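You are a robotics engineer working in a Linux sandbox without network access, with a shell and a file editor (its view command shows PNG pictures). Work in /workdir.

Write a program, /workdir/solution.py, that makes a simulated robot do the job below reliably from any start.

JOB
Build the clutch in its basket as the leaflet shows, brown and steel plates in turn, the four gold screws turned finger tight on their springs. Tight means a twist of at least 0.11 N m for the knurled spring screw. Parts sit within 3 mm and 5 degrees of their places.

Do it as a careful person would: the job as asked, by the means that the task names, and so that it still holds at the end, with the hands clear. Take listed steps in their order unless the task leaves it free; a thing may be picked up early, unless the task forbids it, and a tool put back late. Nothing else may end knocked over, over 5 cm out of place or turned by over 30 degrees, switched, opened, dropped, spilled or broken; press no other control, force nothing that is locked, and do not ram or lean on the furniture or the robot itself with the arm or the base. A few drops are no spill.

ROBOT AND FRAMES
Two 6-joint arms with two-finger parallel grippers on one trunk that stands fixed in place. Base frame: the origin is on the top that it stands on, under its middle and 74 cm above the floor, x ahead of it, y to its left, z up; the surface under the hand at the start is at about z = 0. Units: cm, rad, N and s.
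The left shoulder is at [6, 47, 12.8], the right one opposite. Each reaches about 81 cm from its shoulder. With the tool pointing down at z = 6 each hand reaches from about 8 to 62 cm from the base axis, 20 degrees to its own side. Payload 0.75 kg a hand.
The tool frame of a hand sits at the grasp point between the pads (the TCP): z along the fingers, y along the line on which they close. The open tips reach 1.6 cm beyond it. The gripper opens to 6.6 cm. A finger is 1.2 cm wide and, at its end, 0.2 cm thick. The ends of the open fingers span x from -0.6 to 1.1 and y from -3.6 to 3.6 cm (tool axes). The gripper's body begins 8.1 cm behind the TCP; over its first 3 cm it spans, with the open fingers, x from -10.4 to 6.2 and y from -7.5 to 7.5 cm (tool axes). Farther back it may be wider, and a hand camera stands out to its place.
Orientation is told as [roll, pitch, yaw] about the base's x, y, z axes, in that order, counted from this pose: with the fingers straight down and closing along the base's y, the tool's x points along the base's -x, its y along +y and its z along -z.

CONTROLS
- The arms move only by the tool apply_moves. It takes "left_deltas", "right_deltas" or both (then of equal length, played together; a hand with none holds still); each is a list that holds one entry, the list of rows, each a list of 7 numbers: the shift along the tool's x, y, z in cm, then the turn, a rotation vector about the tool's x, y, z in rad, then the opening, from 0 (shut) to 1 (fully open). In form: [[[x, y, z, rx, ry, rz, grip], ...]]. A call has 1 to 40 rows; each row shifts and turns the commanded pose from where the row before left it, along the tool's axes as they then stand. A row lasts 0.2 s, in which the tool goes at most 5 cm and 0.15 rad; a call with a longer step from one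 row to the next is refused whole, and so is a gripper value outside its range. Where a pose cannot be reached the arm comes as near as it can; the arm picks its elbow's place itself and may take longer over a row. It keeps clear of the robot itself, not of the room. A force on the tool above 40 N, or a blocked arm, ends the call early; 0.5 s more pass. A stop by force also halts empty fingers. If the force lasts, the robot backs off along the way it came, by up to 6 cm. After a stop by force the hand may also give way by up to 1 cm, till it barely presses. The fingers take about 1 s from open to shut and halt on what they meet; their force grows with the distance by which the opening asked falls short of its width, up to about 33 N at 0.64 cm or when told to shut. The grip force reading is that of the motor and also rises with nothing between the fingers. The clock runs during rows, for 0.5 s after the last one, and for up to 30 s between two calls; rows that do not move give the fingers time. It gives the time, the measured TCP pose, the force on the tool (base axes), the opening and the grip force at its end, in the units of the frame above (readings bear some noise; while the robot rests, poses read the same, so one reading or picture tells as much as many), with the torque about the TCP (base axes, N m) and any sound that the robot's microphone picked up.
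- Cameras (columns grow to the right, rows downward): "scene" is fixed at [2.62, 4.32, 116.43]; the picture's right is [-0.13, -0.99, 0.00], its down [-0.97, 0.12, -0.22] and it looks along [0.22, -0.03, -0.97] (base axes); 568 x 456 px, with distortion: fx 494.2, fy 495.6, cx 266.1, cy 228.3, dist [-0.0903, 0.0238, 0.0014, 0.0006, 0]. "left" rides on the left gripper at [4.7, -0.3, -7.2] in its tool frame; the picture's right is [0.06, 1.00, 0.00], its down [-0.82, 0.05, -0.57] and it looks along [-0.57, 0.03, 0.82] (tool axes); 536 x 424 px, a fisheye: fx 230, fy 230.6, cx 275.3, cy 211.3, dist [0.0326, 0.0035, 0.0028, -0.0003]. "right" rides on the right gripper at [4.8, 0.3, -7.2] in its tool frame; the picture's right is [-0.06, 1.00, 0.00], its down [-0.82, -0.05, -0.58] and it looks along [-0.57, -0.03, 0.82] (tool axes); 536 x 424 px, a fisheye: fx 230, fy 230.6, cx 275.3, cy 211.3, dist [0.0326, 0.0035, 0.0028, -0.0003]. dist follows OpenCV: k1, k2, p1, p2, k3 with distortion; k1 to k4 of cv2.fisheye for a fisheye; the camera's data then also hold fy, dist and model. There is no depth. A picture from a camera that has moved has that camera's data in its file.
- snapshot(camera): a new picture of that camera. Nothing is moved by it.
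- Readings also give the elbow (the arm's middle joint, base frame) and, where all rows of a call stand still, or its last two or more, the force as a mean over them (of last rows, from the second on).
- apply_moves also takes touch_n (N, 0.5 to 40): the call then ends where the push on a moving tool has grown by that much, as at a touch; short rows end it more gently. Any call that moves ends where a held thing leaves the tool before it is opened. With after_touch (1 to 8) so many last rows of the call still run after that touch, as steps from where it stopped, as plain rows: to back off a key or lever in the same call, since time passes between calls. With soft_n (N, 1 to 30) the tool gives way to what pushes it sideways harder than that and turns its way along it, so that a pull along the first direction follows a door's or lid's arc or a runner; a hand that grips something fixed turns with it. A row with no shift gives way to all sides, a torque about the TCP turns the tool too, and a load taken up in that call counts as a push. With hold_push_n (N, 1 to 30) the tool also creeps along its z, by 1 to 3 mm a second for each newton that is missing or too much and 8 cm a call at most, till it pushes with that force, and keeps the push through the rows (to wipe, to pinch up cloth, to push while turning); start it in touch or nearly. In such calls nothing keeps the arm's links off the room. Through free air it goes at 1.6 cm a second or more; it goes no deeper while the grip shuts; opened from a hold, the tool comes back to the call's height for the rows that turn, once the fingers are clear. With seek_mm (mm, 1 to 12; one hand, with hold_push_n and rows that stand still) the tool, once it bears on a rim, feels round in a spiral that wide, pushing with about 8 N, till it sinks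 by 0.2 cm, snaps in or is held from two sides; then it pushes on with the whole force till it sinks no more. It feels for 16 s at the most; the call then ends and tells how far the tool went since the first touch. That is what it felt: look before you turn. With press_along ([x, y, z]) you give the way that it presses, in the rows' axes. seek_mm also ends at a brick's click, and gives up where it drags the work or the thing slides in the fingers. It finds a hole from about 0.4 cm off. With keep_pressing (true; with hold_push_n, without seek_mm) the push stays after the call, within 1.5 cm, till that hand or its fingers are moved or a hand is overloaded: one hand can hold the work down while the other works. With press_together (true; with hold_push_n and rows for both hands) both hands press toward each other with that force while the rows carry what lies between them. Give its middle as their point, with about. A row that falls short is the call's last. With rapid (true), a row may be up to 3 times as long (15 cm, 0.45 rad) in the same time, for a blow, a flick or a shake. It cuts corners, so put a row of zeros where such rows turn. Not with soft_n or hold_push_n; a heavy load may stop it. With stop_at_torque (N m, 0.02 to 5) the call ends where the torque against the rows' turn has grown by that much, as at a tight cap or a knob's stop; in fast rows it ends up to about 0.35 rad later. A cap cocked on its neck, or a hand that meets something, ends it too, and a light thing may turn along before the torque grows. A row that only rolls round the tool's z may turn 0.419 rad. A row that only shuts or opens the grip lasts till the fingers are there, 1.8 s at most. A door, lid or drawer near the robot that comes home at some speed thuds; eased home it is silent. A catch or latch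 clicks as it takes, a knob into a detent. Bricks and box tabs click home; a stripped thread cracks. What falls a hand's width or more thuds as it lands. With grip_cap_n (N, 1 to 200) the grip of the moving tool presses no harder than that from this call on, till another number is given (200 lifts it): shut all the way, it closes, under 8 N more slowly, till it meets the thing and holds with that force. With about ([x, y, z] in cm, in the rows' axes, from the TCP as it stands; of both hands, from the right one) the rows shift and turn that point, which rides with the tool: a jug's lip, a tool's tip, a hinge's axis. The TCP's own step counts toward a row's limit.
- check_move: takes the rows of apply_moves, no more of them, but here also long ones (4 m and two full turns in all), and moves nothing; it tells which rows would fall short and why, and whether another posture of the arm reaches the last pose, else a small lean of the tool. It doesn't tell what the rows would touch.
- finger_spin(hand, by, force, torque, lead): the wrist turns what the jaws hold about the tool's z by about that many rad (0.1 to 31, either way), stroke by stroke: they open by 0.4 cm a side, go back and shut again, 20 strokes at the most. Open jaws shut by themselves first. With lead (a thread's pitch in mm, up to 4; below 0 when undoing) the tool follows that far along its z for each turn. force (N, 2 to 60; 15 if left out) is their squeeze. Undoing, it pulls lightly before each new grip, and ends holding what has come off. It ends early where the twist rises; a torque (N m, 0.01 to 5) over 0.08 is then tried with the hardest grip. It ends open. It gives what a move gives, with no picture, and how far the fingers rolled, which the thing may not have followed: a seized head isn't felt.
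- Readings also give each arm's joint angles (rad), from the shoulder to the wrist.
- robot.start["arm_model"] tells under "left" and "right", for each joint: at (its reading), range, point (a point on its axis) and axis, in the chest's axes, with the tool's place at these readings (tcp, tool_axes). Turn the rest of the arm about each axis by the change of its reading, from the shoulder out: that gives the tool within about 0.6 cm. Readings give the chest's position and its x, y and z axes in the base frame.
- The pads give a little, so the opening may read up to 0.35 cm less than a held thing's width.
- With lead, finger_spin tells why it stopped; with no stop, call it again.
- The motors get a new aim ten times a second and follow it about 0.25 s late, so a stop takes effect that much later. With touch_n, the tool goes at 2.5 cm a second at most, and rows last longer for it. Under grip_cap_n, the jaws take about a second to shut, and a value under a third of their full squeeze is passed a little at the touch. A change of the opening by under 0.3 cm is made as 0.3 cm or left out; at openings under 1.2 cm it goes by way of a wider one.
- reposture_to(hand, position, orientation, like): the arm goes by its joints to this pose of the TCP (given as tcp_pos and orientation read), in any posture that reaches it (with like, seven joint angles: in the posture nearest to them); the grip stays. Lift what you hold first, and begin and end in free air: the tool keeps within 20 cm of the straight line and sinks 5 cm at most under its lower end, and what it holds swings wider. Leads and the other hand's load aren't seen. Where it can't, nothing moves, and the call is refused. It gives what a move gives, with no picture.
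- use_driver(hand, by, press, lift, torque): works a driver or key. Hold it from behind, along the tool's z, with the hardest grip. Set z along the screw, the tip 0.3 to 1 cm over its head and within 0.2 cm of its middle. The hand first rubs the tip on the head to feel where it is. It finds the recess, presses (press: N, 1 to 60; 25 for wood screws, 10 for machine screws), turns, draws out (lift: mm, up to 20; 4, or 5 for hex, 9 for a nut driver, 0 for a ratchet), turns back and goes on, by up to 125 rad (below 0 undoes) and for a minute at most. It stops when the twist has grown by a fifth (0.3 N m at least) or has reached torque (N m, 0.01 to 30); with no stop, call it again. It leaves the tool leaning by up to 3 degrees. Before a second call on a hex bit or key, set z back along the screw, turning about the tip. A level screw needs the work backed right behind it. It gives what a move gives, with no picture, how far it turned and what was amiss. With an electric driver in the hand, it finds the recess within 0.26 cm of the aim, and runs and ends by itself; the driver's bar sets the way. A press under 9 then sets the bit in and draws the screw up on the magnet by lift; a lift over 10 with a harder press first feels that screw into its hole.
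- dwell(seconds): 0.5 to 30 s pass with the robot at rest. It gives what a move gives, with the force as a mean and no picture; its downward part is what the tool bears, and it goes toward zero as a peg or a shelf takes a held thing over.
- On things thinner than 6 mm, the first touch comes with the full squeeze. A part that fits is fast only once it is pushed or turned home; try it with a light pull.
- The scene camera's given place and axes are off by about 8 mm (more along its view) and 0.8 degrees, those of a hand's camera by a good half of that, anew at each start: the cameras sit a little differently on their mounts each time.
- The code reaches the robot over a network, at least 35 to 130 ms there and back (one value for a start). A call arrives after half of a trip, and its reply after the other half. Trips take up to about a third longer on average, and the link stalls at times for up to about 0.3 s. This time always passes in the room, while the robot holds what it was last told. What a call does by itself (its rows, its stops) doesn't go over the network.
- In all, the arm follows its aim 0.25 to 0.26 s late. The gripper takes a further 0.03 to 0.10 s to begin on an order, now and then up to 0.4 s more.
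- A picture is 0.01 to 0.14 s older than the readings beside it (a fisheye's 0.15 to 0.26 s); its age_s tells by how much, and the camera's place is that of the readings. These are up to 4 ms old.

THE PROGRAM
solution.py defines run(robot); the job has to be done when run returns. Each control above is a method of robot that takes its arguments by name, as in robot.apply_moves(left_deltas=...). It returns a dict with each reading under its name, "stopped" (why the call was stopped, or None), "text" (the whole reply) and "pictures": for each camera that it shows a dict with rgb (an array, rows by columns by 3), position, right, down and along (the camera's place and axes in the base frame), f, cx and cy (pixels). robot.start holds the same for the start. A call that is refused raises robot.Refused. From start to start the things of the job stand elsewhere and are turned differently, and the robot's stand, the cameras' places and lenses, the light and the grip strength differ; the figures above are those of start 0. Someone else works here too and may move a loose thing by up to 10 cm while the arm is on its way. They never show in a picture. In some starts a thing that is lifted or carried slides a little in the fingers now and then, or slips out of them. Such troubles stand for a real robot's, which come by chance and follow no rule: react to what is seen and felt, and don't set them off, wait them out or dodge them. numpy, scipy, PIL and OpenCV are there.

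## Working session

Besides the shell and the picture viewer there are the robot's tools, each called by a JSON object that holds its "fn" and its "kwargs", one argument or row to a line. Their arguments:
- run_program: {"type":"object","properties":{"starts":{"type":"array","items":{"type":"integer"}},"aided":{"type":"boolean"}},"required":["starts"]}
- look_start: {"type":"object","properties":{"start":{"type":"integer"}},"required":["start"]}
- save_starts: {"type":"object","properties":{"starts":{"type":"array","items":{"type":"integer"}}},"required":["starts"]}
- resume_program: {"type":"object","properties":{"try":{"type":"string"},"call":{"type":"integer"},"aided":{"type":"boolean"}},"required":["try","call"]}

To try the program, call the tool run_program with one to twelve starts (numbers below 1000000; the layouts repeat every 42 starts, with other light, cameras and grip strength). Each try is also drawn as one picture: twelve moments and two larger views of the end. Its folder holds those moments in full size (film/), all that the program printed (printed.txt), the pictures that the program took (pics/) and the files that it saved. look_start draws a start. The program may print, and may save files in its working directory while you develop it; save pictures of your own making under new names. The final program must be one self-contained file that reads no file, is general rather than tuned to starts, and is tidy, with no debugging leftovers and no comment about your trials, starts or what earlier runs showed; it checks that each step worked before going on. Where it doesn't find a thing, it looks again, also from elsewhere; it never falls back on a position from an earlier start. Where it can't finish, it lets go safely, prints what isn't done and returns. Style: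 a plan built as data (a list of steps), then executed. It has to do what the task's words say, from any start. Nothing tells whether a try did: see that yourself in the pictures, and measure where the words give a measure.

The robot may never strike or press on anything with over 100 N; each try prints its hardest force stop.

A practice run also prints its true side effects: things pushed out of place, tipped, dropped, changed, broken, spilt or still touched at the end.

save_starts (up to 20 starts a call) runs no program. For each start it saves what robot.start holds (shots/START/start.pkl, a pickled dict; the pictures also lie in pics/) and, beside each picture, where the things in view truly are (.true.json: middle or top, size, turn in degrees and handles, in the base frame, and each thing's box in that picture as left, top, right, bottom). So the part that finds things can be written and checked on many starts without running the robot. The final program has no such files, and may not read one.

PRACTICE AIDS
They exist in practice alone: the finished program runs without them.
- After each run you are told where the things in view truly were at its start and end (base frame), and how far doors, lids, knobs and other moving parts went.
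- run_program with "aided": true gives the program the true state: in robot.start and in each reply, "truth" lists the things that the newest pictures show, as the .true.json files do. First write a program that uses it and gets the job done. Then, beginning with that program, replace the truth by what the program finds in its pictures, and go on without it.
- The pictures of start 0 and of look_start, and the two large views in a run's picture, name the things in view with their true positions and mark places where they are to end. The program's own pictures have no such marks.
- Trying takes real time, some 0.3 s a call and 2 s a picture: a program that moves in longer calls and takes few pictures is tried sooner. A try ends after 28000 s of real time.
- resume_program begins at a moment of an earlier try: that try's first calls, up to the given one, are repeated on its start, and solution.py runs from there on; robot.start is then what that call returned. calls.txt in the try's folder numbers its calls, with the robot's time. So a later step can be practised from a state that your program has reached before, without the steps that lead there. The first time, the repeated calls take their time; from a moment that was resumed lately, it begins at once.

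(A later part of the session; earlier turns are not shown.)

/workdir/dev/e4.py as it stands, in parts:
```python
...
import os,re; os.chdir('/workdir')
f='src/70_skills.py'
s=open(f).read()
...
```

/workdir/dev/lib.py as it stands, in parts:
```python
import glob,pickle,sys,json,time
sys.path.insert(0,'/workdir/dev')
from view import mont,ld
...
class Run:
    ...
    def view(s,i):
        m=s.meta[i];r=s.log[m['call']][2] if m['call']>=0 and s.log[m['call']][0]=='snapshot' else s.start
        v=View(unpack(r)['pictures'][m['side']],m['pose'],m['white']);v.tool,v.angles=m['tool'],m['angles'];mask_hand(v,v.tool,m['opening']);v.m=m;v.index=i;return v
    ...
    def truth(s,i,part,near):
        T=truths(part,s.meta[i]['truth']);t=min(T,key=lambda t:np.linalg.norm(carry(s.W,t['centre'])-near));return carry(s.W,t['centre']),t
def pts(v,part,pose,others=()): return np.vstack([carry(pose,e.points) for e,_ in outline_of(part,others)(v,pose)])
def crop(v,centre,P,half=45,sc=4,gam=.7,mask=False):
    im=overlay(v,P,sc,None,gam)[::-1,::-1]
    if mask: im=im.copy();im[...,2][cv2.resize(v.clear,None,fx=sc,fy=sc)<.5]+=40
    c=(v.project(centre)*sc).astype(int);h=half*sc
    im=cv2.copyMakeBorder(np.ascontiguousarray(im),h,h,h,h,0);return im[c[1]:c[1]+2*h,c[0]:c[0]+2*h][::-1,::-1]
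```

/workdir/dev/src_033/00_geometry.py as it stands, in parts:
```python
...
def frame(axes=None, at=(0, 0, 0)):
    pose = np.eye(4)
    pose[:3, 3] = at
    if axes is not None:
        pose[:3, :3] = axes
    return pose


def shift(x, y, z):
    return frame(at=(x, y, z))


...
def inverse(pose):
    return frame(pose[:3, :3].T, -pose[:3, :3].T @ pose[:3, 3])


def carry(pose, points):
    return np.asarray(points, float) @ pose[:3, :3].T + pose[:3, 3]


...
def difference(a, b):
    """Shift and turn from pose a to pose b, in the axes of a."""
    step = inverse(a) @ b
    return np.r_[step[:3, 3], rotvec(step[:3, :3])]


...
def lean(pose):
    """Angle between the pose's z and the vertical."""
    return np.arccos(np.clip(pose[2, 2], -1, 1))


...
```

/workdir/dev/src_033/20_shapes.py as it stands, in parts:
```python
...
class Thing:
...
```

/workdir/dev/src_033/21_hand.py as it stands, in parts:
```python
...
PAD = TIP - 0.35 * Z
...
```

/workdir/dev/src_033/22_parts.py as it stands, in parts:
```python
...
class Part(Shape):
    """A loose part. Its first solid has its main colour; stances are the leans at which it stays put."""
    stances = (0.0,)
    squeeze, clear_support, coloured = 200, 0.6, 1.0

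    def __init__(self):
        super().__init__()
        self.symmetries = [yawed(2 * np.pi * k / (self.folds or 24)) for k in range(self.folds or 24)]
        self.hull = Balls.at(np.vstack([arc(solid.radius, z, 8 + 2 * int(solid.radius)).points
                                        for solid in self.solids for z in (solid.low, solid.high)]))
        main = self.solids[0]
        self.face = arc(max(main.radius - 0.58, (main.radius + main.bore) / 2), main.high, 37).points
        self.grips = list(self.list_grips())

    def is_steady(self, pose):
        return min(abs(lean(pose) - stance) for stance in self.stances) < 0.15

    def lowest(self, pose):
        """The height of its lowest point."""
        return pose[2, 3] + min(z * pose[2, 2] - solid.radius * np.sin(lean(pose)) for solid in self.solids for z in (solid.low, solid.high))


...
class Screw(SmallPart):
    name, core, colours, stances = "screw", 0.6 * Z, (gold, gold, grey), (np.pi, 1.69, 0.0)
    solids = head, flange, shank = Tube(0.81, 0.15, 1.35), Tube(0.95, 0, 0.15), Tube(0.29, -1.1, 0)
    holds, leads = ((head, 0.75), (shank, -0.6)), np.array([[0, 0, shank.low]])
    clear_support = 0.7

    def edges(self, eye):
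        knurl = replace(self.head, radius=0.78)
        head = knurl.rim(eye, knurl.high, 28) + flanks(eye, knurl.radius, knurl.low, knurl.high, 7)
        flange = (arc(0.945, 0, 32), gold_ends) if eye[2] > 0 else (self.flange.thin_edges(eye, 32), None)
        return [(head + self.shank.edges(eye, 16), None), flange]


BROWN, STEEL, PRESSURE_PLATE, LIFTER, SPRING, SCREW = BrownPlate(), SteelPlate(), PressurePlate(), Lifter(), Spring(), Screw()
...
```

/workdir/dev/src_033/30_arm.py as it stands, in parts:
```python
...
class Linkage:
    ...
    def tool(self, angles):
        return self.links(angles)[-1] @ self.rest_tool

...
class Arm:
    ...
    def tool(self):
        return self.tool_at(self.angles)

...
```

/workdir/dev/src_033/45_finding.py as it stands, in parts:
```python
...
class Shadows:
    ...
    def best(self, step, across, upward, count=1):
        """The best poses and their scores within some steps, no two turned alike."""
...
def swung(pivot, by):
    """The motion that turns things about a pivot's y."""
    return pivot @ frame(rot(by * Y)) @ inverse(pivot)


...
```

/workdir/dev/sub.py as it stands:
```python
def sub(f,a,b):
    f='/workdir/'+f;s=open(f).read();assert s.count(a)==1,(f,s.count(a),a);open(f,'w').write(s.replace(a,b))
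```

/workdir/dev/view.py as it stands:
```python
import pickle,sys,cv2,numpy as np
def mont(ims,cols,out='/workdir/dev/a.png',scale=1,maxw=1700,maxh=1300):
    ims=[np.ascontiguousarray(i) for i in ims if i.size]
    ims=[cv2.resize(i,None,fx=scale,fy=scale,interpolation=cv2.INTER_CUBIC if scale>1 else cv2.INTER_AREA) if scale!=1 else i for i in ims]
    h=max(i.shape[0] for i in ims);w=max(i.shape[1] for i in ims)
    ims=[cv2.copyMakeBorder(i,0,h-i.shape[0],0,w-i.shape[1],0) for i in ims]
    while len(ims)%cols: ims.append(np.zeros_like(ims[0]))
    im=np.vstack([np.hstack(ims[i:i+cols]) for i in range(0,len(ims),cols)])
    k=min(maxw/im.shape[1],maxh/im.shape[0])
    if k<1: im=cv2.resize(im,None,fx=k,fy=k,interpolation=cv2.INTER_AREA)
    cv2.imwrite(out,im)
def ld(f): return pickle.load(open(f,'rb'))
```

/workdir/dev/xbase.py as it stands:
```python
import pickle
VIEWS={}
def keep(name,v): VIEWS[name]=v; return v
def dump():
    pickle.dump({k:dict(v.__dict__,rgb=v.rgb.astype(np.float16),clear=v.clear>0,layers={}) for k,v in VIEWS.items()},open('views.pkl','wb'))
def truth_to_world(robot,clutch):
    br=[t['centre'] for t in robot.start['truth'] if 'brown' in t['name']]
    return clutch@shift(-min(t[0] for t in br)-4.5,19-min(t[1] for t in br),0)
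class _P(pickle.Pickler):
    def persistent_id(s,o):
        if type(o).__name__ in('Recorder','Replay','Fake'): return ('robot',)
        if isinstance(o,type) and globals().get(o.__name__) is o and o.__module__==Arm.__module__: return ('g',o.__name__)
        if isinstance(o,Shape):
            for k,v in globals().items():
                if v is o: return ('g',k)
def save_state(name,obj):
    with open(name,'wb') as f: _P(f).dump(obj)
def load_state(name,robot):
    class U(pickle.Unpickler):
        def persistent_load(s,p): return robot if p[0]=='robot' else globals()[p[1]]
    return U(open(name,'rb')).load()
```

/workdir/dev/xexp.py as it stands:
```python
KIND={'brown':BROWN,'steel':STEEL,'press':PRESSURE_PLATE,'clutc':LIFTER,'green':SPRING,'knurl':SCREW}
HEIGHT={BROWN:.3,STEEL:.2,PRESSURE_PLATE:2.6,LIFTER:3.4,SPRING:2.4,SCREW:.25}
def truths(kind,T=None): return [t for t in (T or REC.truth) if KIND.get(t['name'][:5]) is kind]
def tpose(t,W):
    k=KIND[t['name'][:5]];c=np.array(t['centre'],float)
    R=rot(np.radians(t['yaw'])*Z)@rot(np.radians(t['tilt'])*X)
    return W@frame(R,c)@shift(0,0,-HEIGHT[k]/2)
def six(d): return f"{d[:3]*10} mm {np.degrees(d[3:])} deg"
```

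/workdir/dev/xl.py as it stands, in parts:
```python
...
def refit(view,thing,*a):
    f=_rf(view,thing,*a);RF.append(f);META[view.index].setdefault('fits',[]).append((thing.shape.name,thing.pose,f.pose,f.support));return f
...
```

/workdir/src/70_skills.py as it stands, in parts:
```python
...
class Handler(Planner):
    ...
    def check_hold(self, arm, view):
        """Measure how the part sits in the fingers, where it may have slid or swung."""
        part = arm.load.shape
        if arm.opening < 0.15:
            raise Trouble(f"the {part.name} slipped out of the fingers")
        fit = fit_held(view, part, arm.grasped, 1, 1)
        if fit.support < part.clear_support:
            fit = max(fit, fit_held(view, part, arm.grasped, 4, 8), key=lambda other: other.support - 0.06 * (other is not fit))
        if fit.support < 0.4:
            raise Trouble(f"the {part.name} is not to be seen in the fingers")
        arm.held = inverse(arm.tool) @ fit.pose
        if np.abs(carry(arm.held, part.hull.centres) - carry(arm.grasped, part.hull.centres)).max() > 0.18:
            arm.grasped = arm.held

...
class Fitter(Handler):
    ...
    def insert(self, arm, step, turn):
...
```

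```bash
cd /workdir; cat > dev/e.py <<'E'
import sys;sys.path.insert(0,'/workdir/dev')
from sub import sub
sub('src/22_parts.py','''    squeeze, clear_support, coloured = 200, 0.6, 1.0
''','''    squeeze, coloured = 200, 1.0
''')
sub('src/22_parts.py','''    def is_steady(self, pose):
''','''    def clear_support(self, held):
        """The support of a fit in the fingers above which no other pose need be tried."""
        return 0.6

    def is_steady(self, pose):
''')
sub('src/22_parts.py','''    clear_support = 0.7

''','''
    def clear_support(self, held):
        return 0.45 if held[2, 2] > 0.7 else 0.7

''')
sub('src/70_skills.py','part.clear_support:','part.clear_support(arm.grasped):')
E
python dev/e.py; grep -n "lifter" -A0 runs/037_start1740/log.txt | head; awk '/===== lifter/,/===== pressure/' runs/037_start1740/log.txt | cut -c1-190
```

```text
2:[120 v41] loose [('pressu', 42.7, 31.7, 0.6), ('brown ', 38.2, 9.4, 1.5), ('brown ', 22.1, 25.3, 1.5), ('brown ', 22.2, 9.3, 1.5), ('steel ', 17.6, -25.3, 0.8), ('steel ', 22.7, -44.7, 1.3), ('spring', 44.2, -21.1, 1.3), ('spring', 40.2, -14.9, 1.5), ('spring', 56.1, -42.2, 1.3), ('spring', 32.0, -56.7, 1.4), ('screw', 23.4, -35.6, 0.9), ('screw', 37.0, -9.5, 1.6), ('screw', 23.1, -53.8, 1.2), ('screw', 14.4, -18.8, 1.6), ('lifter', 36.4, -27.1, 2.0)] fixtures ['Leaflet', 'Rest', 'Rest', 'Rest', 'Rest', 'Rest', 'Rack']
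--
122:[402 v102] ===== lifter t 674.9 cpu 71
123:[407 v104] locate lifter [ 36.5 -27.1   1.9] score 0.86 truth err [ 0.5 -0.1 -0. ] tilt 0/1 yaw -12
--
125:[407 v104] PICK lifter right [ 36.5 -27.1   1.9] slope 0.12 upper True table False open 2.8
--
181:[554 v129] TROUBLE the lifter does not go in in ['carry_out', 'advance', 'pass_on', 'g', 'insert'] [162] max 0.66 n69
[402 v102] ===== lifter t 674.9 cpu 71
[407 v104] locate lifter [ 36.5 -27.1   1.9] score 0.86 truth err [ 0.5 -0.1 -0. ] tilt 0/1 yaw -12
[407 v104] route 0.7 direct
[407 v104] PICK lifter right [ 36.5 -27.1   1.9] slope 0.12 upper True table False open 2.8
[411 v105] spot (0.6 -0.2 0.6 mm|-0.7 0.1 0.0) 0.87 0.87 n83 truth err [ 1.1 -0.2  0.6] tilt 0/0 yaw -12
[418 v105] grasp right w 1.06 of 1.16 miss (1.1 -0.1 -0.1 mm|-0.3 1.0 0.0)
[420 v106] hold (-0.1 0.2 0.6 mm|-1.4 3.1 0.1) w 1.06 [9] max 0.74 n84 truth err [1.1 0.5 1.7] tilt 1/3 yaw -12
[420 v106] INSERT right slope 0.06
[422 v107] hold (-0.2 -0.0 -0.4 mm|1.0 -3.1 -0.1) w 1.06 [9] max 0.74 n84 truth err [ 0.3 -0.2  0.6] tilt 3/3 yaw 3
[422 v107]  clutch (-0.1 -0.3 -0.1 mm|-0.3 -0.0 -0.0) 0.91/0.90 n337 part at (-2.5 -0.8 112.8 mm|-1.0 2.8 0.1)
[430 v108] hold (0.7 0.0 -0.3 mm|-0.6 4.5 -0.0) w 1.06 [9] max 0.77 n84 truth err [ 1.   1.4 -0.3] tilt 1/4 yaw 3
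[430 v108]  clutch (0.1 0.2 -0.4 mm|-0.0 -0.0 0.1) 0.90/0.89 n279 part at (0.9 0.8 60.1 mm|2.3 -3.1 -0.3)
[435 v109] hold (0.2 -0.1 -0.7 mm|0.7 0.5 0.0) w 1.06 [9] max 0.74 n83 truth err [ 1.4  1.6 -0.8] tilt 4/1 yaw 3
[435 v109]  clutch (-0.1 -0.0 -0.2 mm|-0.1 -0.0 -0.0) 0.92/0.92 n290 part at (0.6 0.7 60.4 mm|0.8 -0.3 -0.1)
[441 v110] hold (-0.4 0.0 1.2 mm|0.2 0.3 0.0) w 1.06 [9] max 0.76 n83 truth err [ 1.5  1.4 -0.1] tilt 4/1 yaw 4
[441 v110]  clutch (0.0 0.2 -0.4 mm|-0.0 -0.0 -0.0) 0.92/0.92 n290 part at (-0.4 -0.5 63.3 mm|0.9 -0.1 0.1)
[443 v111] hold (0.5 -0.0 -1.4 mm|0.0 -2.3 0.0) w 1.06 [9] max 0.75 n83 truth err [ 0.9  1.2 -0.5] tilt 4/2 yaw 4
[443 v111]  clutch (0.1 0.3 -0.1 mm|-0.0 -0.0 -0.0) 0.88/0.88 n291 part at (-0.6 -0.3 60.7 mm|-0.7 1.5 0.1)
[450 v112] hold (-0.3 0.0 0.7 mm|-0.3 2.6 -0.0) w 1.06 [9] max 0.73 n83 truth err [ 1.   1.7 -0.6] tilt 2/3 yaw 4
[450 v112]  clutch (0.0 0.5 -0.2 mm|-0.1 -0.0 -0.0) 0.91/0.91 n300 part at (1.6 1.7 62.7 mm|2.0 -1.9 0.1)
[457 v113] hold (0.2 -0.0 -0.1 mm|0.3 -0.4 0.1) w 1.06 [9] max 0.78 n69 truth err [ 1.2  1.2 -0.6] tilt 6/1 yaw 3
[457 v113]  clutch (0.1 0.9 -0.1 mm|0.0 -0.1 -0.0) 0.89/0.89 n285 part at (-1.1 -0.8 59.6 mm|-0.8 0.8 -0.4)
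[463 v113] press (-0.8 -0.7 9.5 mm|0.0 0.0 0.6) None
[464 v114] hold (0.4 0.1 1.0 mm|-0.4 0.6 -0.0) w 1.06 [9] max 0.76 n84 truth err [ 2.   1.8 -0.9] tilt 6/1 yaw 9
[464 v114]  clutch (0.2 0.3 -0.2 mm|-0.0 0.0 -0.0) 0.87/0.88 n265 part at (2.9 2.3 45.2 mm|-0.6 -0.1 -0.7)
[464 v114] lowered False
[467 v115] hold (-0.4 0.1 0.5 mm|-0.3 -1.2 -0.0) w 1.06 [9] max 0.73 n84 truth err [ 1.7  1.2 -1.3] tilt 6/2 yaw 9
[467 v115]  clutch (0.1 0.1 -0.1 mm|-0.1 -0.0 0.0) 0.89/0.89 n323 part at (2.5 1.4 66.8 mm|-1.6 0.5 -0.7)
[474 v116] hold (0.3 -0.0 -0.2 mm|0.0 1.2 -0.0) w 1.06 [9] max 0.74 n84 truth err [ 1.6  1.6 -1.1] tilt 5/1 yaw 10
[474 v116]  clutch (0.2 0.3 -0.0 mm|-0.1 -0.1 0.0) 0.90/0.90 n290 part at (0.8 0.2 61.9 mm|0.5 -0.7 0.1)
[477 v117] hold (-0.2 0.0 -0.1 mm|-0.1 -2.1 -0.0) w 1.06 [9] max 0.71 n84 truth err [ 1.4  0.9 -1.4] tilt 5/1 yaw 10
[477 v117]  clutch (0.2 0.0 -0.4 mm|-0.1 -0.1 -0.1) 0.91/0.91 n288 part at (-0.9 -0.6 62.0 mm|-1.0 0.9 0.0)
[484 v118] hold (0.1 -0.0 0.2 mm|0.0 2.3 0.0) w 1.06 [9] max 0.72 n82 truth err [2.1 2.3 0. ] tilt 5/1 yaw 10
[484 v118]  clutch (0.0 0.3 0.1 mm|-0.1 -0.1 -0.0) 0.90/0.89 n296 part at (0.5 2.1 61.9 mm|1.0 -0.8 0.2)
[491 v119] hold (-0.1 -0.0 0.1 mm|-0.1 -0.6 0.0) w 1.06 [9] max 0.68 n82 truth err [ 2.   2.2 -0.5] tilt 5/0 yaw 10
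[491 v119]  clutch (0.3 0.4 -0.4 mm|-0.1 -0.2 -0.0) 0.89/0.89 n286 part at (-1.0 -0.3 61.9 mm|-0.1 -0.1 0.0)
[498 v120] hold (-0.1 0.1 0.0 mm|0.2 -0.5 -0.0) w 1.06 [9] max 0.69 n84 truth err [ 1.5  2.2 -0.6] tilt 5/0 yaw 10
[498 v120]  clutch (0.1 0.3 -0.2 mm|-0.1 -0.0 -0.0) 0.90/0.90 n290 part at (0.5 -0.4 61.6 mm|-0.3 0.0 -0.1)
[504 v121] hold (-0.1 0.0 -0.2 mm|-0.2 -1.9 0.0) w 1.06 [9] max 0.69 n84 truth err [ 1.6  1.  -0.3] tilt 5/2 yaw 10
[504 v121]  clutch (-0.2 0.2 -0.0 mm|-0.1 0.0 0.0) 0.90/0.90 n286 part at (-0.7 -0.8 60.7 mm|-1.8 1.4 0.1)
[511 v121] lowered False
[514 v122] hold (-0.2 -0.0 0.6 mm|-0.1 1.0 0.0) w 1.06 [9] max 0.74 n84 truth err [1.6 1.8 0.3] tilt 4/0 yaw 10
[514 v122]  clutch (-0.1 0.1 0.2 mm|-0.2 -0.0 0.1) 0.93/0.92 n321 part at (0.8 2.5 69.1 mm|0.4 -0.2 0.1)
[519 v123] hold (0.5 -0.0 -0.7 mm|0.2 1.5 0.0) w 1.06 [9] max 0.71 n84 truth err [ 2.2  2.1 -0.6] tilt 5/1 yaw 10
[519 v123]  clutch (-0.1 0.4 -0.1 mm|-0.0 -0.0 -0.1) 0.90/0.89 n294 part at (0.5 0.9 61.5 mm|0.3 -0.5 0.1)
[521 v124] hold (-0.2 0.1 -0.1 mm|0.2 -3.1 -0.0) w 1.06 [9] max 0.68 n84 truth err [ 1.2  1.5 -1. ] tilt 5/3 yaw 10
[521 v124]  clutch (0.1 0.3 -0.3 mm|-0.1 -0.0 -0.0) 0.92/0.92 n284 part at (-1.4 -1.5 61.4 mm|-1.9 2.0 -0.2)
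[528 v125] hold (0.1 -0.1 0.4 mm|-0.1 3.1 0.0) w 1.06 [9] max 0.72 n84 truth err [ 2.2  1.6 -0.8] tilt 3/3 yaw 10
[528 v125]  clutch (0.1 0.2 -0.3 mm|-0.0 -0.1 -0.1) 0.90/0.89 n289 part at (0.8 1.1 62.5 mm|2.5 -2.1 0.2)
[530 v126] hold (0.2 0.0 -0.6 mm|-0.1 -0.2 -0.0) w 1.06 [9] max 0.71 n84 truth err [ 2.3  1.7 -1.2] tilt 6/0 yaw 10
[530 v126]  clutch (-0.0 0.1 -0.1 mm|-0.1 0.0 -0.0) 0.91/0.91 n289 part at (0.3 0.4 61.0 mm|-0.1 -0.1 -0.2)
[532 v127] hold (-0.4 0.0 0.2 mm|0.2 -2.8 -0.0) w 1.06 [9] max 0.69 n84 truth err [ 1.7  0.8 -0.8] tilt 6/3 yaw 10
[532 v127]  clutch (0.1 0.1 -0.1 mm|-0.1 -0.1 -0.0) 0.91/0.90 n289 part at (-0.9 -1.1 62.4 mm|-2.1 2.1 -0.1)
[539 v128] hold (0.1 0.0 0.5 mm|-0.2 3.2 0.0) w 1.06 [9] max 0.72 n82 truth err [ 2.1  1.8 -0.5] tilt 3/3 yaw 10
[539 v128]  clutch (0.1 0.3 -0.1 mm|-0.1 -0.1 -0.1) 0.88/0.88 n291 part at (1.9 1.0 62.6 mm|2.2 -2.4 -0.1)
[549 v128] press (0.5 1.2 2.6 mm|0.3 -0.6 -0.1) None
[552 v129] hold (-1.6 -0.1 4.9 mm|-0.1 -3.7 0.1) w 1.06 [162] max 0.66 n69 truth err [1.7 2.2 1.2] tilt 21/4 yaw 11
[552 v129]  clutch (0.1 0.5 -0.1 mm|0.0 -0.1 0.0) 0.89/0.89 n272 part at (-2.0 -0.4 57.4 mm|-3.6 2.2 0.1)
[552 v129] lowered False
[554 v129] TROUBLE the lifter does not go in in ['carry_out', 'advance', 'pass_on', 'g', 'insert'] [162] max 0.66 n69
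[557 v129] anchor left True moved [-2.4  0.7 -1.5]
[558 v129] INSERT right slope 0.07
[560 v130] hold (-0.5 -0.3 0.8 mm|1.4 0.7 -0.1) w 1.06 [9] max 0.64 n80 truth err [-0.9  1.7  2.2] tilt 16/1 yaw 57
[560 v130]  clutch (0.0 -0.1 0.0 mm|-0.1 -0.2 -0.1) 0.87/0.88 n366 part at (0.0 0.9 112.2 mm|0.9 1.4 0.1)
[568 v131] hold (0.0 0.1 -0.0 mm|-0.2 -0.8 -0.0) w 1.06 [9] max 0.66 n80 truth err [-0.4  2.4  1.9] tilt 17/1 yaw 56
[568 v131]  clutch (0.0 0.1 0.0 mm|0.0 -0.1 -0.0) 0.88/0.88 n249 part at (0.8 -1.0 61.9 mm|-1.0 -0.3 -0.2)
[575 v132] hold (-0.0 -0.0 -0.0 mm|-0.1 -0.1 0.0) w 1.06 [9] max 0.68 n80 truth err [-0.3  2.7  2. ] tilt 18/1 yaw 56
[575 v132]  clutch (-0.3 0.4 -0.1 mm|0.1 -0.1 0.0) 0.86/0.86 n251 part at (-0.8 -1.9 61.2 mm|-1.4 0.0 0.1)
[581 v133] hold (-0.0 -0.1 0.1 mm|0.6 0.4 -0.1) w 1.06 [9] max 0.67 n80 truth err [-0.6  1.8  2.2] tilt 17/0 yaw 56
[581 v133]  clutch (-0.4 -0.1 -0.1 mm|0.0 -0.0 -0.1) 0.91/0.91 n244 part at (-0.3 0.8 61.3 mm|-0.3 0.3 -0.2)
[587 v134] hold (0.0 0.0 0.2 mm|-0.4 0.8 0.1) w 1.06 [9] max 0.65 n80 truth err [-0.4  2.1  1.9] tilt 17/0 yaw 56
[587 v134]  clutch (-0.4 0.4 0.0 mm|0.0 0.0 0.0) 0.88/0.87 n247 part at (0.1 -0.3 61.8 mm|0.2 -0.2 0.1)
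[591 v134] press (-4.6 0.7 3.1 mm|-0.4 -0.0 -0.1) None
[591 v134] lowered False
[594 v135] hold (-0.0 -0.0 -0.2 mm|0.3 -1.3 -0.0) w 1.06 [9] max 0.69 n80 truth err [-0.   1.8  1.6] tilt 17/1 yaw 56
[594 v135]  clutch (-0.1 0.1 -0.1 mm|0.1 -0.1 -0.0) 0.93/0.93 n257 part at (-1.0 5.4 68.7 mm|-1.2 0.9 -0.1)
[597 v136] hold (0.0 0.0 0.0 mm|-0.3 -0.1 -0.0) w 1.06 [9] max 0.69 n80 truth err [-0.4  2.5  1.9] tilt 16/0 yaw 56
[597 v136]  clutch (-0.1 0.3 0.2 mm|0.0 -0.1 -0.0) 0.84/0.85 n243 part at (0.0 0.2 61.7 mm|-0.1 -0.3 -0.2)
[601 v136] press (-0.4 1.1 6.9 mm|-0.2 -0.4 0.4) ): it sank and bears again, or is held fro
[602 v137] hold (1.1 0.1 -1.7 mm|-0.5 -3.5 0.2) w 1.06 [9] max 0.71 n85 truth err [-0.3  2.2  0.9] tilt 10/4 yaw 55
[602 v137]  clutch (-0.1 0.2 -0.1 mm|0.0 -0.1 -0.1) 0.86/0.86 n226 part at (0.0 2.9 49.1 mm|-3.7 -0.3 -0.0)
[602 v137] lowered False
[605 v138] hold (-0.1 -0.1 0.0 mm|0.3 0.4 -0.0) w 1.06 [9] max 0.71 n82 truth err [-0.1  2.3  0.9] tilt 10/3 yaw 55
[605 v138]  clutch (-0.2 0.1 0.2 mm|-0.1 -0.1 -0.0) 0.87/0.87 n260 part at (0.3 3.1 67.8 mm|-3.3 0.0 -0.2)
[611 v139] hold (-1.3 0.2 0.7 mm|-0.7 -4.1 0.1) w 1.06 [9] max 0.72 n82 truth err [-0.2  0.2  1.6] tilt 7/4 yaw 56
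[611 v139]  clutch (-0.7 0.4 0.1 mm|0.1 0.0 -0.0) 0.88/0.88 n240 part at (0.7 -3.5 62.6 mm|-4.5 -0.8 0.2)
[617 v140] hold (-0.5 -0.0 1.1 mm|-0.4 -0.2 0.1) w 1.06 [9] max 0.76 n85 truth err [ 0.1 -0.6  2.5] tilt 3/0 yaw 56
[617 v140]  clutch (-0.1 0.2 0.2 mm|-0.0 -0.1 -0.0) 0.86/0.86 n236 part at (-0.7 -0.9 62.2 mm|-0.4 -0.2 -0.1)
[624 v141] hold (0.3 0.0 -1.1 mm|0.4 -1.3 -0.1) w 1.06 [9] max 0.76 n89 truth err [-0.4 -0.3  1.1] tilt 2/1 yaw 56
[624 v141]  clutch (-0.3 0.1 0.0 mm|-0.1 -0.0 0.1) 0.87/0.87 n236 part at (-0.1 0.0 61.1 mm|-1.4 -0.0 -0.1)
[626 v142] hold (0.2 -0.3 -0.1 mm|1.2 0.7 -0.3) w 1.06 [9] max 0.71 n87 truth err [-0.4  0.6  1.7] tilt 1/1 yaw 56
[626 v142]  clutch (-0.4 0.3 -0.1 mm|-0.1 0.0 -0.0) 0.87/0.88 n220 part at (-0.3 0.4 52.8 mm|0.6 1.0 0.0)
[626 v142] lowered True
[632 v143]  clutch (-0.2 -0.1 0.1 mm|-0.2 -0.1 -0.0) 0.92/0.92 n378
[632 v143] settled (0.2 1.2 -0.9 mm|0.9 -0.1 0.0) 0.86 0.88 0.88 0.57 n84 truth err [ 0.1  1.  -0.9] tilt 0/1 yaw 56
[632 v143] ===== pressure plate t 1030.3 cpu 83
```

```bash
cd /workdir; grep -h TROUBLE runs/03[4-7]*/log.txt | sed -e 's/^\[[^]]*\] TROUBLE //' -e 's/ in \[.*//' | sort | uniq -c | sort -rn; for d in runs/03[4-7]*; do echo -n "$(basename $d): $(grep END $d/log.txt | cut -c1-40) T$(grep -c TROUBLE $d/log.txt); "; done
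```

```text
     32 the left arm was stopped: stopped in row 3 (left hand): the torque grew by the amount asked; the commanded pose is now the measured one
     28 the right arm was stopped: stopped in row 3 (right hand): the torque grew by the amount asked; the commanded pose is now the measured one
      9 the screw has swung in the fingers
      9 the left arm was stopped: stopped in row 4 (left hand): the torque grew by the amount asked; the commanded pose is now the measured one
      7 the right arm was stopped: stopped in row 4 (right hand): the torque grew by the amount asked; the commanded pose is now the measured one
      6 the lifter is not where it was
      6 the left arm was stopped: stopped in row 5 (left hand): the torque grew by the amount asked; the commanded pose is now the measured one
      6 the fingers missed the screw
      4 the steel plate is not where it was
      4 the spring is not where it was
      4 the right arm was stopped: stopped in row 2 (right hand): the torque grew by the amount asked; the commanded pose is now the measured one
      3 the right arm was stopped: stopped in row 13 (right hand): the torque grew by the amount asked; the commanded pose is now the measured one
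      3 the pressure plate is not where it was
      3 the left arm was stopped: stopped in row 6 (left hand): the torque grew by the amount asked; the commanded pose is now the measured one
      3 the left arm was stopped: stopped in row 6 (left hand): the held thing left the tool; the commanded pose is now the measured one
      2 the screw's head slid out of the fingers
      2 the screw is not where it was
      2 the left arm was stopped: stopped in row 7 (left hand): the torque grew by the amount asked; the commanded pose is now the measured one
      1 the right arm was stopped: stopped in row 9 (right hand): the held thing left the tool; the commanded pose is now the measured one
      1 the right arm was stopped: stopped in row 8 (right hand): the held thing left the tool; the commanded pose is now the measured one
      1 the right arm was stopped: stopped in row 6 (right hand): the torque grew by the amount asked; the commanded pose is now the measured one
      1 the right arm was stopped: stopped in row 5 (right hand): the torque grew by the amount asked; the commanded pose is now the measured one
      1 the lifter does not go in
      1 the left arm was stopped: stopped in row 9 (left hand): the held thing left the tool; the commanded pose is now the measured one
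      1 the left arm was stopped: stopped in row 8 (left hand): the torque grew by the amount asked; the commanded pose is now the measured one
      1 the left arm was stopped: stopped in row 8 (left hand): the held thing left the tool; the commanded pose is now the measured one
      1 the left arm was stopped: stopped in row 4 (left hand): the held thing left the tool; the commanded pose is now the measured one
      1 the left arm was stopped: stopped in row 2 (left hand): the torque grew by the amount asked; the commanded pose is now the measured one
      1 the left arm was stopped: stopped in row 13 (left hand): the torque grew by the amount asked; the commanded pose is now the measured one
      1 the left arm was stopped: stopped in row 13 (left hand): the held thing left the tool; the commanded pose is now the measured one
      1 the left arm was stopped: stopped in row 12 (left hand): the held thing left the tool; the commanded pose is now the measured one
      1 the left arm was stopped: stopped in row 11 (left hand): the held thing left the tool; the commanded pose is now the measured one
      1 the left arm was stopped: stopped in row 1 (left hand): the held thing left the tool; the commanded pose is now the measured one
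      1 the left arm cannot reach a pose
      1 the fingers missed the brown plate
034_start24: [1304 v230] END t 2299.9 moves 172 calls T5; 034_start25: [1215 v213] END t 2160.1 moves 165 calls T4; 034_start26: [1512 v266] END t 2539.8 moves 189 calls T9; 034_start27: [1353 v233] END t 2296.2 moves 177 calls T7; 034_start28: [1151 v195] END t 1985.2 moves 152 calls T4; 034_start31: [1249 v218] END t 2175.1 moves 169 calls T7; 035_start32: [1315 v226] END t 2289.4 moves 179 calls T7; 035_start34: [1216 v213] END t 2054.9 moves 169 calls T4; 035_start36: [1248 v203] END t 2226.9 moves 170 calls T5; 035_start38: [1141 v201] END t 2027.4 moves 155 calls T4; 035_start39: [1291 v218] END t 2176.6 moves 174 calls T7; 035_start41: [1303 v230] END t 2235.0 moves 175 calls T4; 036_start166: [1299 v225] END t 2169.8 moves 176 calls T8; 036_start221: [1454 v236] END t 2401.8 moves 191 calls T5; 036_start301: [1211 v214] END t 2078.5 moves 162 calls T5; 036_start462: [1439 v233] END t 2500.6 moves 183 calls T7; 036_start579: [1348 v224] END t 2321.4 moves 178 calls T7; 036_start733: [1399 v241] END t 2406.3 moves 186 calls T7; 037_start1224: [1385 v238] END t 2463.2 moves 179 calls T10; 037_start1331: [1333 v240] END t 2389.2 moves 173 calls T8; 037_start1589: [1354 v230] END t 2395.1 moves 179 calls T7; 037_start1740: [1495 v249] END t 2593.0 moves 207 calls T7; 037_start808: [1360 v243] END t 2311.9 moves 176 calls T6; 037_start996: [1392 v226] END t 2412.7 moves 189 calls T6; 
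```

```bash
cd /workdir/dev; cat > t26.py <<'E'
from lib import *
ims=[]
r=Run('037_start1740')
for i in (106,113,120,129,131,137):
    v=r.view(i);m=v.m;F=m['fits'];best=max(F,key=lambda f:f[3])
    c=carry(best[2],LIFTER.core)
    a=crop(v,c,[np.zeros((0,3))],36,4,.6);b=crop(v,c,[pts(v,LIFTER,best[2])],36,4,.6,True)
    ims.append(np.vstack([a,b]))
    pad=v.tool@frame(at=PAD)
    out=[]
    for sw in np.arange(-6,7)*.08:
        f=refit(v,Thing(LIFTER,swung(pad,sw)@best[2]),[],pad,[0.12,0.04,0.11,0.03,0.02,0.03],LIFTER.reaches)
        out.append('%.2f'%f.support)
    print(i,out)
cv2.imwrite('a.png',np.hstack(ims))
E
python t26.py
```

```text
106 ['0.50', '0.58', '0.57', '0.54', '0.60', '0.69', '0.65', '0.70', '0.57', '0.43', '0.36', '0.38', '0.27']
113 ['0.34', '0.56', '0.49', '0.58', '0.64', '0.70', '0.67', '0.69', '0.69', '0.44', '0.50', '0.47', '0.40']
120 ['0.23', '0.42', '0.51', '0.54', '0.48', '0.70', '0.67', '0.67', '0.54', '0.48', '0.42', '0.37', '0.40']
129 ['0.46', '0.48', '0.47', '0.52', '0.52', '0.65', '0.64', '0.62', '0.66', '0.60', '0.52', '0.52', '0.51']
131 ['0.41', '0.44', '0.45', '0.51', '0.51', '0.64', '0.67', '0.62', '0.60', '0.44', '0.42', '0.40', '0.43']
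137 ['0.41', '0.36', '0.41', '0.69', '0.64', '0.62', '0.69', '0.68', '0.50', '0.53', '0.51', '0.46', '0.43']
```

View /workdir/dev/a.png

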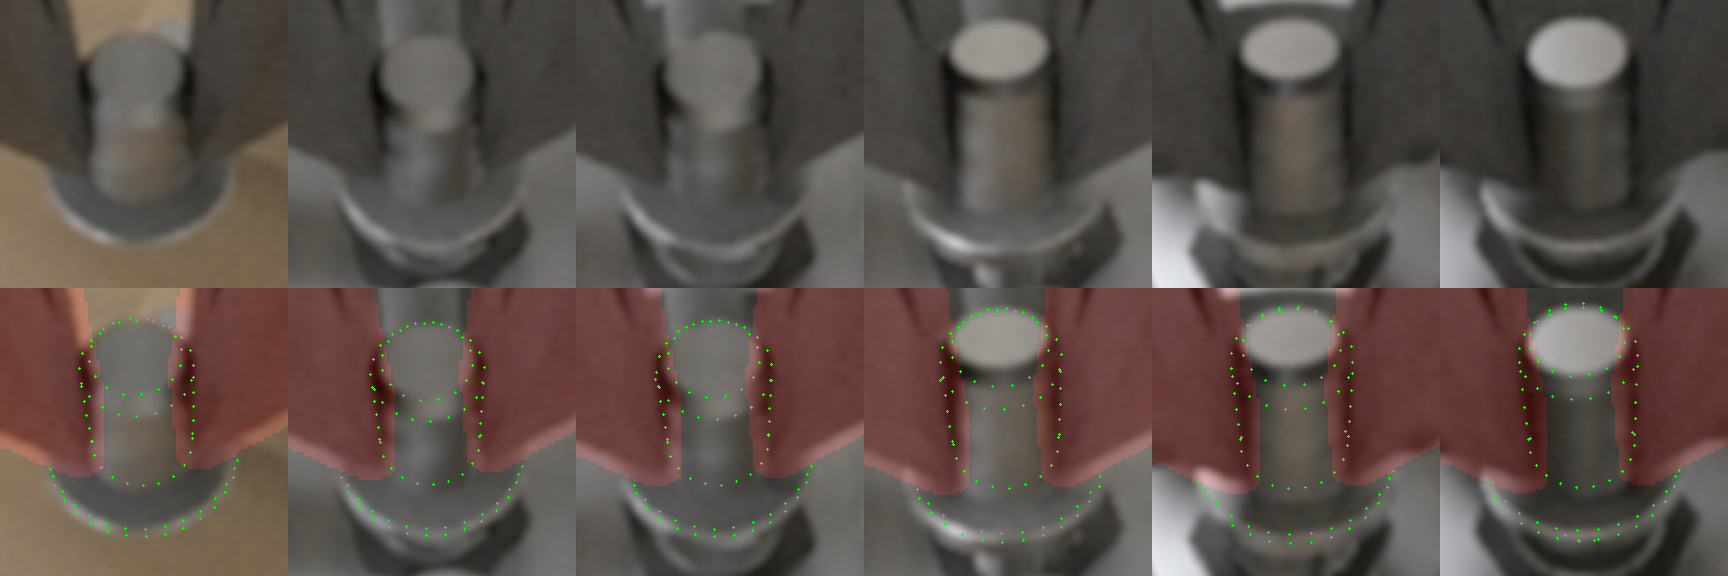

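```bash
cd /workdir/dev; cat > t26.py <<'E'
from lib import *
ims=[]
r=Run('037_start1740')
for i in (106,113,120,129,131,137):
    v=r.view(i);m=v.m;F=m['fits'];best=max(F,key=lambda f:f[3])
    c=carry(best[2],LIFTER.core)
    pad=v.tool@frame(at=PAD)
    out=[];al=[]
    for sw in np.arange(-6,7)*.08:
        fs=[refit(v,Thing(LIFTER,pad@shift(dx,0,dz)@inverse(pad)@swung(pad,sw)@best[2]),[],pad,[0.12,0.04,0.11,0.03,0.02,0.03],LIFTER.reaches) for dx in np.arange(-.4,.41,.1) for dz in np.arange(-.4,.41,.1)]
        f=max(fs,key=lambda f:f.support);al.append(f)
        out.append('%.2f'%f.support)
    f=max(al,key=lambda f:f.support)
    print(i,out,np.degrees(lean(f.pose)),r.truth(i,LIFTER,c)[1]['tilt'],difference(inverse(m['held'])@frame(at=PAD),inverse(inverse(v.tool)@f.pose)@frame(at=PAD)))
    a=crop(v,c,[np.zeros((0,3))],36,4,.6);b=crop(v,c,[pts(v,LIFTER,f.pose)],36,4,.6,True)
    ims.append(np.vstack([a,b]))
cv2.imwrite('a.png',np.hstack(ims))
E
python t26.py
```

```text
106 ['0.62', '0.64', '0.62', '0.62', '0.68', '0.70', '0.74', '0.74', '0.64', '0.64', '0.59', '0.56', '0.55'] 3.4746702402164145 1 [-0.081  0.015  0.224 -0.027  0.069  0.003]
113 ['0.62', '0.60', '0.57', '0.65', '0.65', '0.75', '0.78', '0.74', '0.76', '0.63', '0.65', '0.61', '0.56'] 1.1186751258275904 6 [ 0.009 -0.006  0.013  0.01  -0.008  0.001]
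120 ['0.60', '0.55', '0.62', '0.65', '0.66', '0.71', '0.71', '0.74', '0.70', '0.60', '0.58', '0.59', '0.51'] 2.4526365489422033 5 [-0.053  0.005  0.055  0.003 -0.047  0.001]
129 ['0.57', '0.54', '0.60', '0.58', '0.69', '0.72', '0.70', '0.68', '0.68', '0.68', '0.69', '0.63', '0.57'] 1.4366193500339095 21 [-0.21  -0.024  0.623  0.009 -0.018  0.001]
131 ['0.57', '0.62', '0.65', '0.63', '0.74', '0.67', '0.70', '0.67', '0.65', '0.67', '0.66', '0.57', '0.54'] 7.1619686833671246 17 [-0.08   0.014  0.38  -0.01   0.127 -0.001]
137 ['0.58', '0.57', '0.61', '0.71', '0.68', '0.66', '0.71', '0.73', '0.69', '0.58', '0.61', '0.60', '0.54'] 7.677414064237919 10 [-0.099  0.    -0.008 -0.005 -0.131  0.001]
```

View /workdir/dev/a.png

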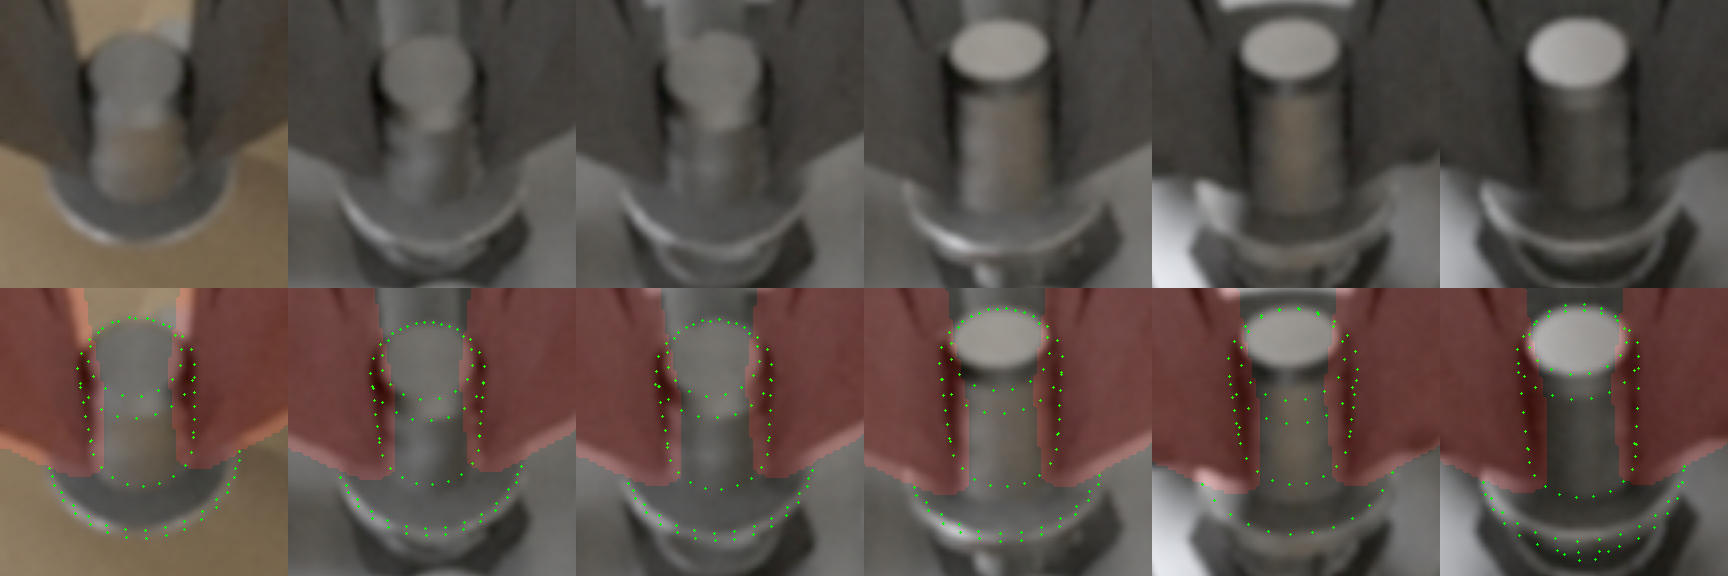

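```bash
cd /workdir/dev; cat ../src/20_shapes.py | sed -n 1,176p | head -180; sed -n 95,173p ../src/10_camera.py
```

```text
# ---------------------------------------------------------------- shapes

def flanks(eye, radius, low, high, count, centre=(0, 0)):
    """The two side lines of an upright cylinder's outline as seen from eye; none where it is seen end on."""
    toward = eye[:2] - centre
    spread = np.arccos(min(0.999, radius / (np.linalg.norm(toward) + 1e-9)))
    right, left = (centre + radius * np.array([np.cos(a), np.sin(a)])
                   for a in np.arctan2(toward[1], toward[0]) + np.array([spread, -spread]))
    count *= int(spread > 0.85)
    return line((*right, low), (*right, high), count) + line((*left, high), (*left, low), count)


def wire_ring(eye, radius, wire, z, way):
    """The outline of a ring of round wire, on its upper (way 1) or lower (way -1) side: the outer and the inner part."""
    ring = arc(radius, z, 28) + arc(radius, z, 28).reversed()
    out = unit(np.cross(ring.directions, eye - ring.points))
    edges, outer = Edges(ring.points + wire * out, ring.directions), (out * ring.points)[:, :2].sum(1) > 0
    return edges.where((way * out[:, 2] > 0) & outer), edges.where((way * out[:, 2] > 0.3) & ~outer)


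def beyond(*overshoots):
    """Signed distance to a body, from how far a point lies past it along each of its axes."""
    return np.sqrt(sum(np.maximum(over, 0) ** 2 for over in overshoots)) + np.minimum(np.maximum.reduce(overshoots), 0)


@dataclass
class Tube:
    radius: float
    low: float
    high: float
    bore: float = 0.0
    centre: tuple = (0, 0)

    @property
    def size(self):
        return np.hypot(np.hypot(*self.centre) + self.radius, max(abs(self.low), abs(self.high)))

    def distance(self, points):
        radius = np.hypot(points[..., 0] - self.centre[0], points[..., 1] - self.centre[1])
        across = np.maximum(radius - self.radius, self.bore - radius) if self.bore else radius - self.radius
        return beyond(across, np.maximum(points[..., 2] - self.high, self.low - points[..., 2]))

    def rim(self, eye, z, count):
        edges = arc(self.radius, z, count, centre=self.centre)
        return edges if eye[2] > z else edges.reversed()

    def edges(self, eye, count):
        """The rims and the side lines."""
        sides = flanks(eye, self.radius, self.low, self.high, max(3, count // 4), self.centre)
        return self.rim(eye, self.high, count) + self.rim(eye, self.low, count) + sides

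    def thin_edges(self, eye, count):
        """From afar the rims of a thin disc run together, and only that of the face in view shows."""
        face, back = (self.high, self.low) if eye[2] > self.high else (self.low, self.high)
        if (self.high - self.low) * np.hypot(*eye[:2]) / np.sum((eye - face * Z) ** 2) < 0.009:
            return self.rim(eye, face, count)
        return self.rim(eye, face, count) + self.rim(eye, back, count)


@dataclass
class Lugs(Tube):
    """Pieces of a tube, set evenly round its axis; half is half the width of one."""
    folds: int = 1
    phase: float = 0.0
    half: float = 0.5

    def distance(self, points):
        angle = wrapped(np.arctan2(points[..., 1], points[..., 0]) - self.phase, 2 * np.pi / self.folds)
        return np.maximum(super().distance(points), np.hypot(points[..., 0], points[..., 1]) * np.abs(angle) - self.half)


@dataclass
class Block:
    centre: tuple
    half: tuple

    @property
    def size(self):
        return np.linalg.norm(np.abs(self.centre) + self.half)

    @property
    def high(self):
        return self.centre[2] + self.half[2]

    def distance(self, points):
        return beyond(*np.moveaxis(np.abs(points - self.centre) - self.half, -1, 0))

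    def top(self, spacing):
        """The edges of the upper face."""
        corners = [np.add(self.centre, np.multiply(self.half, (x, y, 1))) for x, y in ((1, -1), (1, 1), (-1, 1), (-1, -1))]
        return joined([line(a, b, max(2, int(np.linalg.norm(b - a) / spacing)), min(0.3, 0.3 / np.linalg.norm(b - a)))
                       for a, b in zip(corners, corners[1:] + corners[:1])])


@dataclass
class Balls:
    centres: np.ndarray
    radii: np.ndarray

    def __add__(self, other):
        return Balls(np.vstack([self.centres, other.centres]), np.r_[self.radii, other.radii])

    @classmethod
    def at(cls, centres, radius=0.0):
        return cls(np.array(centres, float).reshape(-1, 3), np.full(np.size(centres) // 3, float(radius)))

    @property
    def size(self):
        return np.max(np.linalg.norm(self.centres, axis=1) + self.radii)

    def moved(self, pose):
        return Balls(carry(pose, self.centres), self.radii)

    def distance(self, points):
        return (cdist(points.reshape(-1, 3), self.centres) - self.radii).min(1).reshape(points.shape[:-1])


class Shape:
    """A body made of solids, with the edges by which a picture shows its pose."""
    solids = ()

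    def __init__(self, *solids):
        self.solids = solids or self.solids
        self.size = max(solid.size for solid in self.solids)

    def distance(self, points):
        return np.minimum.reduce([solid.distance(points) for solid in self.solids])

    def inside(self, points):
        return self.distance(points) < -0.03


@dataclass(eq=False)
class Thing:
    shape: Shape
    pose: np.ndarray

    @property
    def core(self):
        return carry(self.pose, self.shape.core)

    @property
    def rims(self):
        return carry(self.pose, self.shape.hull.centres)

    def distance(self, points):
        return self.shape.distance(carry(inverse(self.pose), points))


RAY_STEPS = np.r_[np.arange(0.15, 3, 0.09), np.arange(3, 16, 0.2), np.arange(16, 50, 0.8)]


def unhidden(eye, points, things):
    """Which points none of the things hides from eye."""
    seen = np.ones(len(points), bool)
    for thing in things:
        local, start = carry(inverse(thing.pose), points), carry(inverse(thing.pose), eye)
        toward = unit(start - local)
        nearest = np.maximum(-(local * toward).sum(1), 0)
        doubtful = seen & (np.linalg.norm(local + toward * nearest[:, None], axis=1) < thing.shape.size)
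        if doubtful.any():
            steps = RAY_STEPS[RAY_STEPS < min(nearest[doubtful].max() + thing.shape.size, np.linalg.norm(start - local, axis=1).min())]
            seen[doubtful] = ~thing.shape.inside(local[doubtful, None] + toward[doubtful, None] * steps[:, None]).any(1)
    return seen


def in_sight(view, points, things):
    return view.sees(points) & unhidden(view.eye, points, things)


def outline_of(shape, others=(), groups=slice(None)):
    def outline(view, pose):
        things = [Thing(shape, pose), *others]
        return [(edges.where(in_sight(view, carry(pose, edges.points), things)), judge)
                for edges, judge in shape.edges(carry(inverse(pose), view.eye))[groups]]
    return outline
    a, b = np.array(a, float), np.array(b, float)
    return Edges(a + np.linspace(margin, 1 - margin, count)[:, None] * (b - a), np.tile(unit(b - a), (count, 1)))


def arc(radius, z, count, half=np.pi, centre=(0, 0)):
    angle = half * (2 * (np.arange(count) + 0.5) / count - 1)
    c, s = np.cos(angle), np.sin(angle)
    return Edges(np.c_[centre[0] + radius * c, centre[1] + radius * s, np.full(count, z)], np.c_[-s, c, 0 * c])


def edge_normals(view, edges):
    """The edges' pixels, and there the unit vectors along the edge and out of the body."""
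    pixels = view.project(edges.points)
    along = unit(view.project(edges.points + 0.01 * edges.directions) - pixels)
    return pixels, along, along[:, ::-1] * [-1, 1]


def find_edges(view, edges, reach, judge=None):
    """Search across each model edge for the picture's edge; judge(inner, outer) rates the colours beside it."""
    pixels, along, out = edge_normals(view, edges)
    steps = np.arange(-reach - 2.5, reach + 2.51, 0.5)
    across = pixels[:, None] + out[:, None] * steps[:, None]
    profile = sum(view.sample(view.rgb, across + side * along[:, None], cv2.INTER_CUBIC) for side in (-1, 0, 1)) / 3
    slope = np.linalg.norm(profile[:, 5:-3] - profile[:, 3:-5], axis=2)
    before, here, after = slope[:, :-2], slope[:, 1:-1], slope[:, 2:]
    steps = steps[5:-5]
    score = np.minimum(here, 25) * ((here > before) & (here >= after) & (here > 3.5))
    if judge is not None:
        score = score * judge(profile[:, 1:-9], profile[:, 9:-1])
    rows, best = np.arange(len(pixels)), (score * np.exp(-0.8 * (steps / reach) ** 2)).argmax(1)
    before, here, after = before[rows, best], here[rows, best], after[rows, best]
    offset = steps[best] + np.clip(0.25 * (before - after) / np.minimum(before - 2 * here + after, -1e-6), -0.3, 0.3)
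    return pixels + out * offset[:, None], out, np.clip(score[rows, best] / 12, 0, 1)


@dataclass
class Fit:
    pose: np.ndarray
    support: float
    count: int
    covariance: np.ndarray

    @property
    def spread(self):
        return np.sqrt(np.diag(self.covariance))


def fit_edges(views, outline, pose, sigma, reaches, prior=None):
    """Refine a pose so that outline(view, pose), a list of (edges, judge), meets the pictures' edges.

    sigma is the uncertainty of the prior pose: shifts along and turns about its own axes.
    """
    prior = pose if prior is None else prior
    stiffness = np.diag(1 / np.square(sigma))
    normal, support, count = stiffness, 0.0, 0
    for reach in reaches:
        found = [(view, edges.points, *find_edges(view, edges.moved(pose), reach, judge))
                 for view in views for edges, judge in outline(view, pose) if len(edges)]
        if not found:
            return Fit(pose, 0.0, 0, np.diag(np.square(sigma)))
        trust = np.concatenate([entry[4] for entry in found])

        def misses(trial):
            return np.concatenate([((view.project(carry(trial, points)) - seen) * out).sum(1)
                                   for view, points, seen, out, _ in found])

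        miss = misses(pose)
        slopes = np.stack([(misses(pose @ nudge(step)) - miss) / 1e-4 for step in 1e-4 * np.eye(6)], 1)
        step, off = np.zeros(6), difference(prior, pose)
        for width in np.geomspace(max(reach, 1.0), max(reach / 5, 0.35), 5):
            weight = trust / (1 + ((miss + slopes @ step) / width) ** 2) / max(0.6, reach / 3) ** 2
            normal = slopes.T @ (slopes * weight[:, None]) + stiffness
            step = -np.linalg.solve(normal, slopes.T @ (weight * miss) + stiffness @ off)
        pose = pose @ nudge(step)
        count = len(trust)
        support = float(np.mean((trust > 0.25) & (np.abs(miss + slopes @ step) < 0.9)))
    return Fit(pose, support, count, np.linalg.inv(normal))
```

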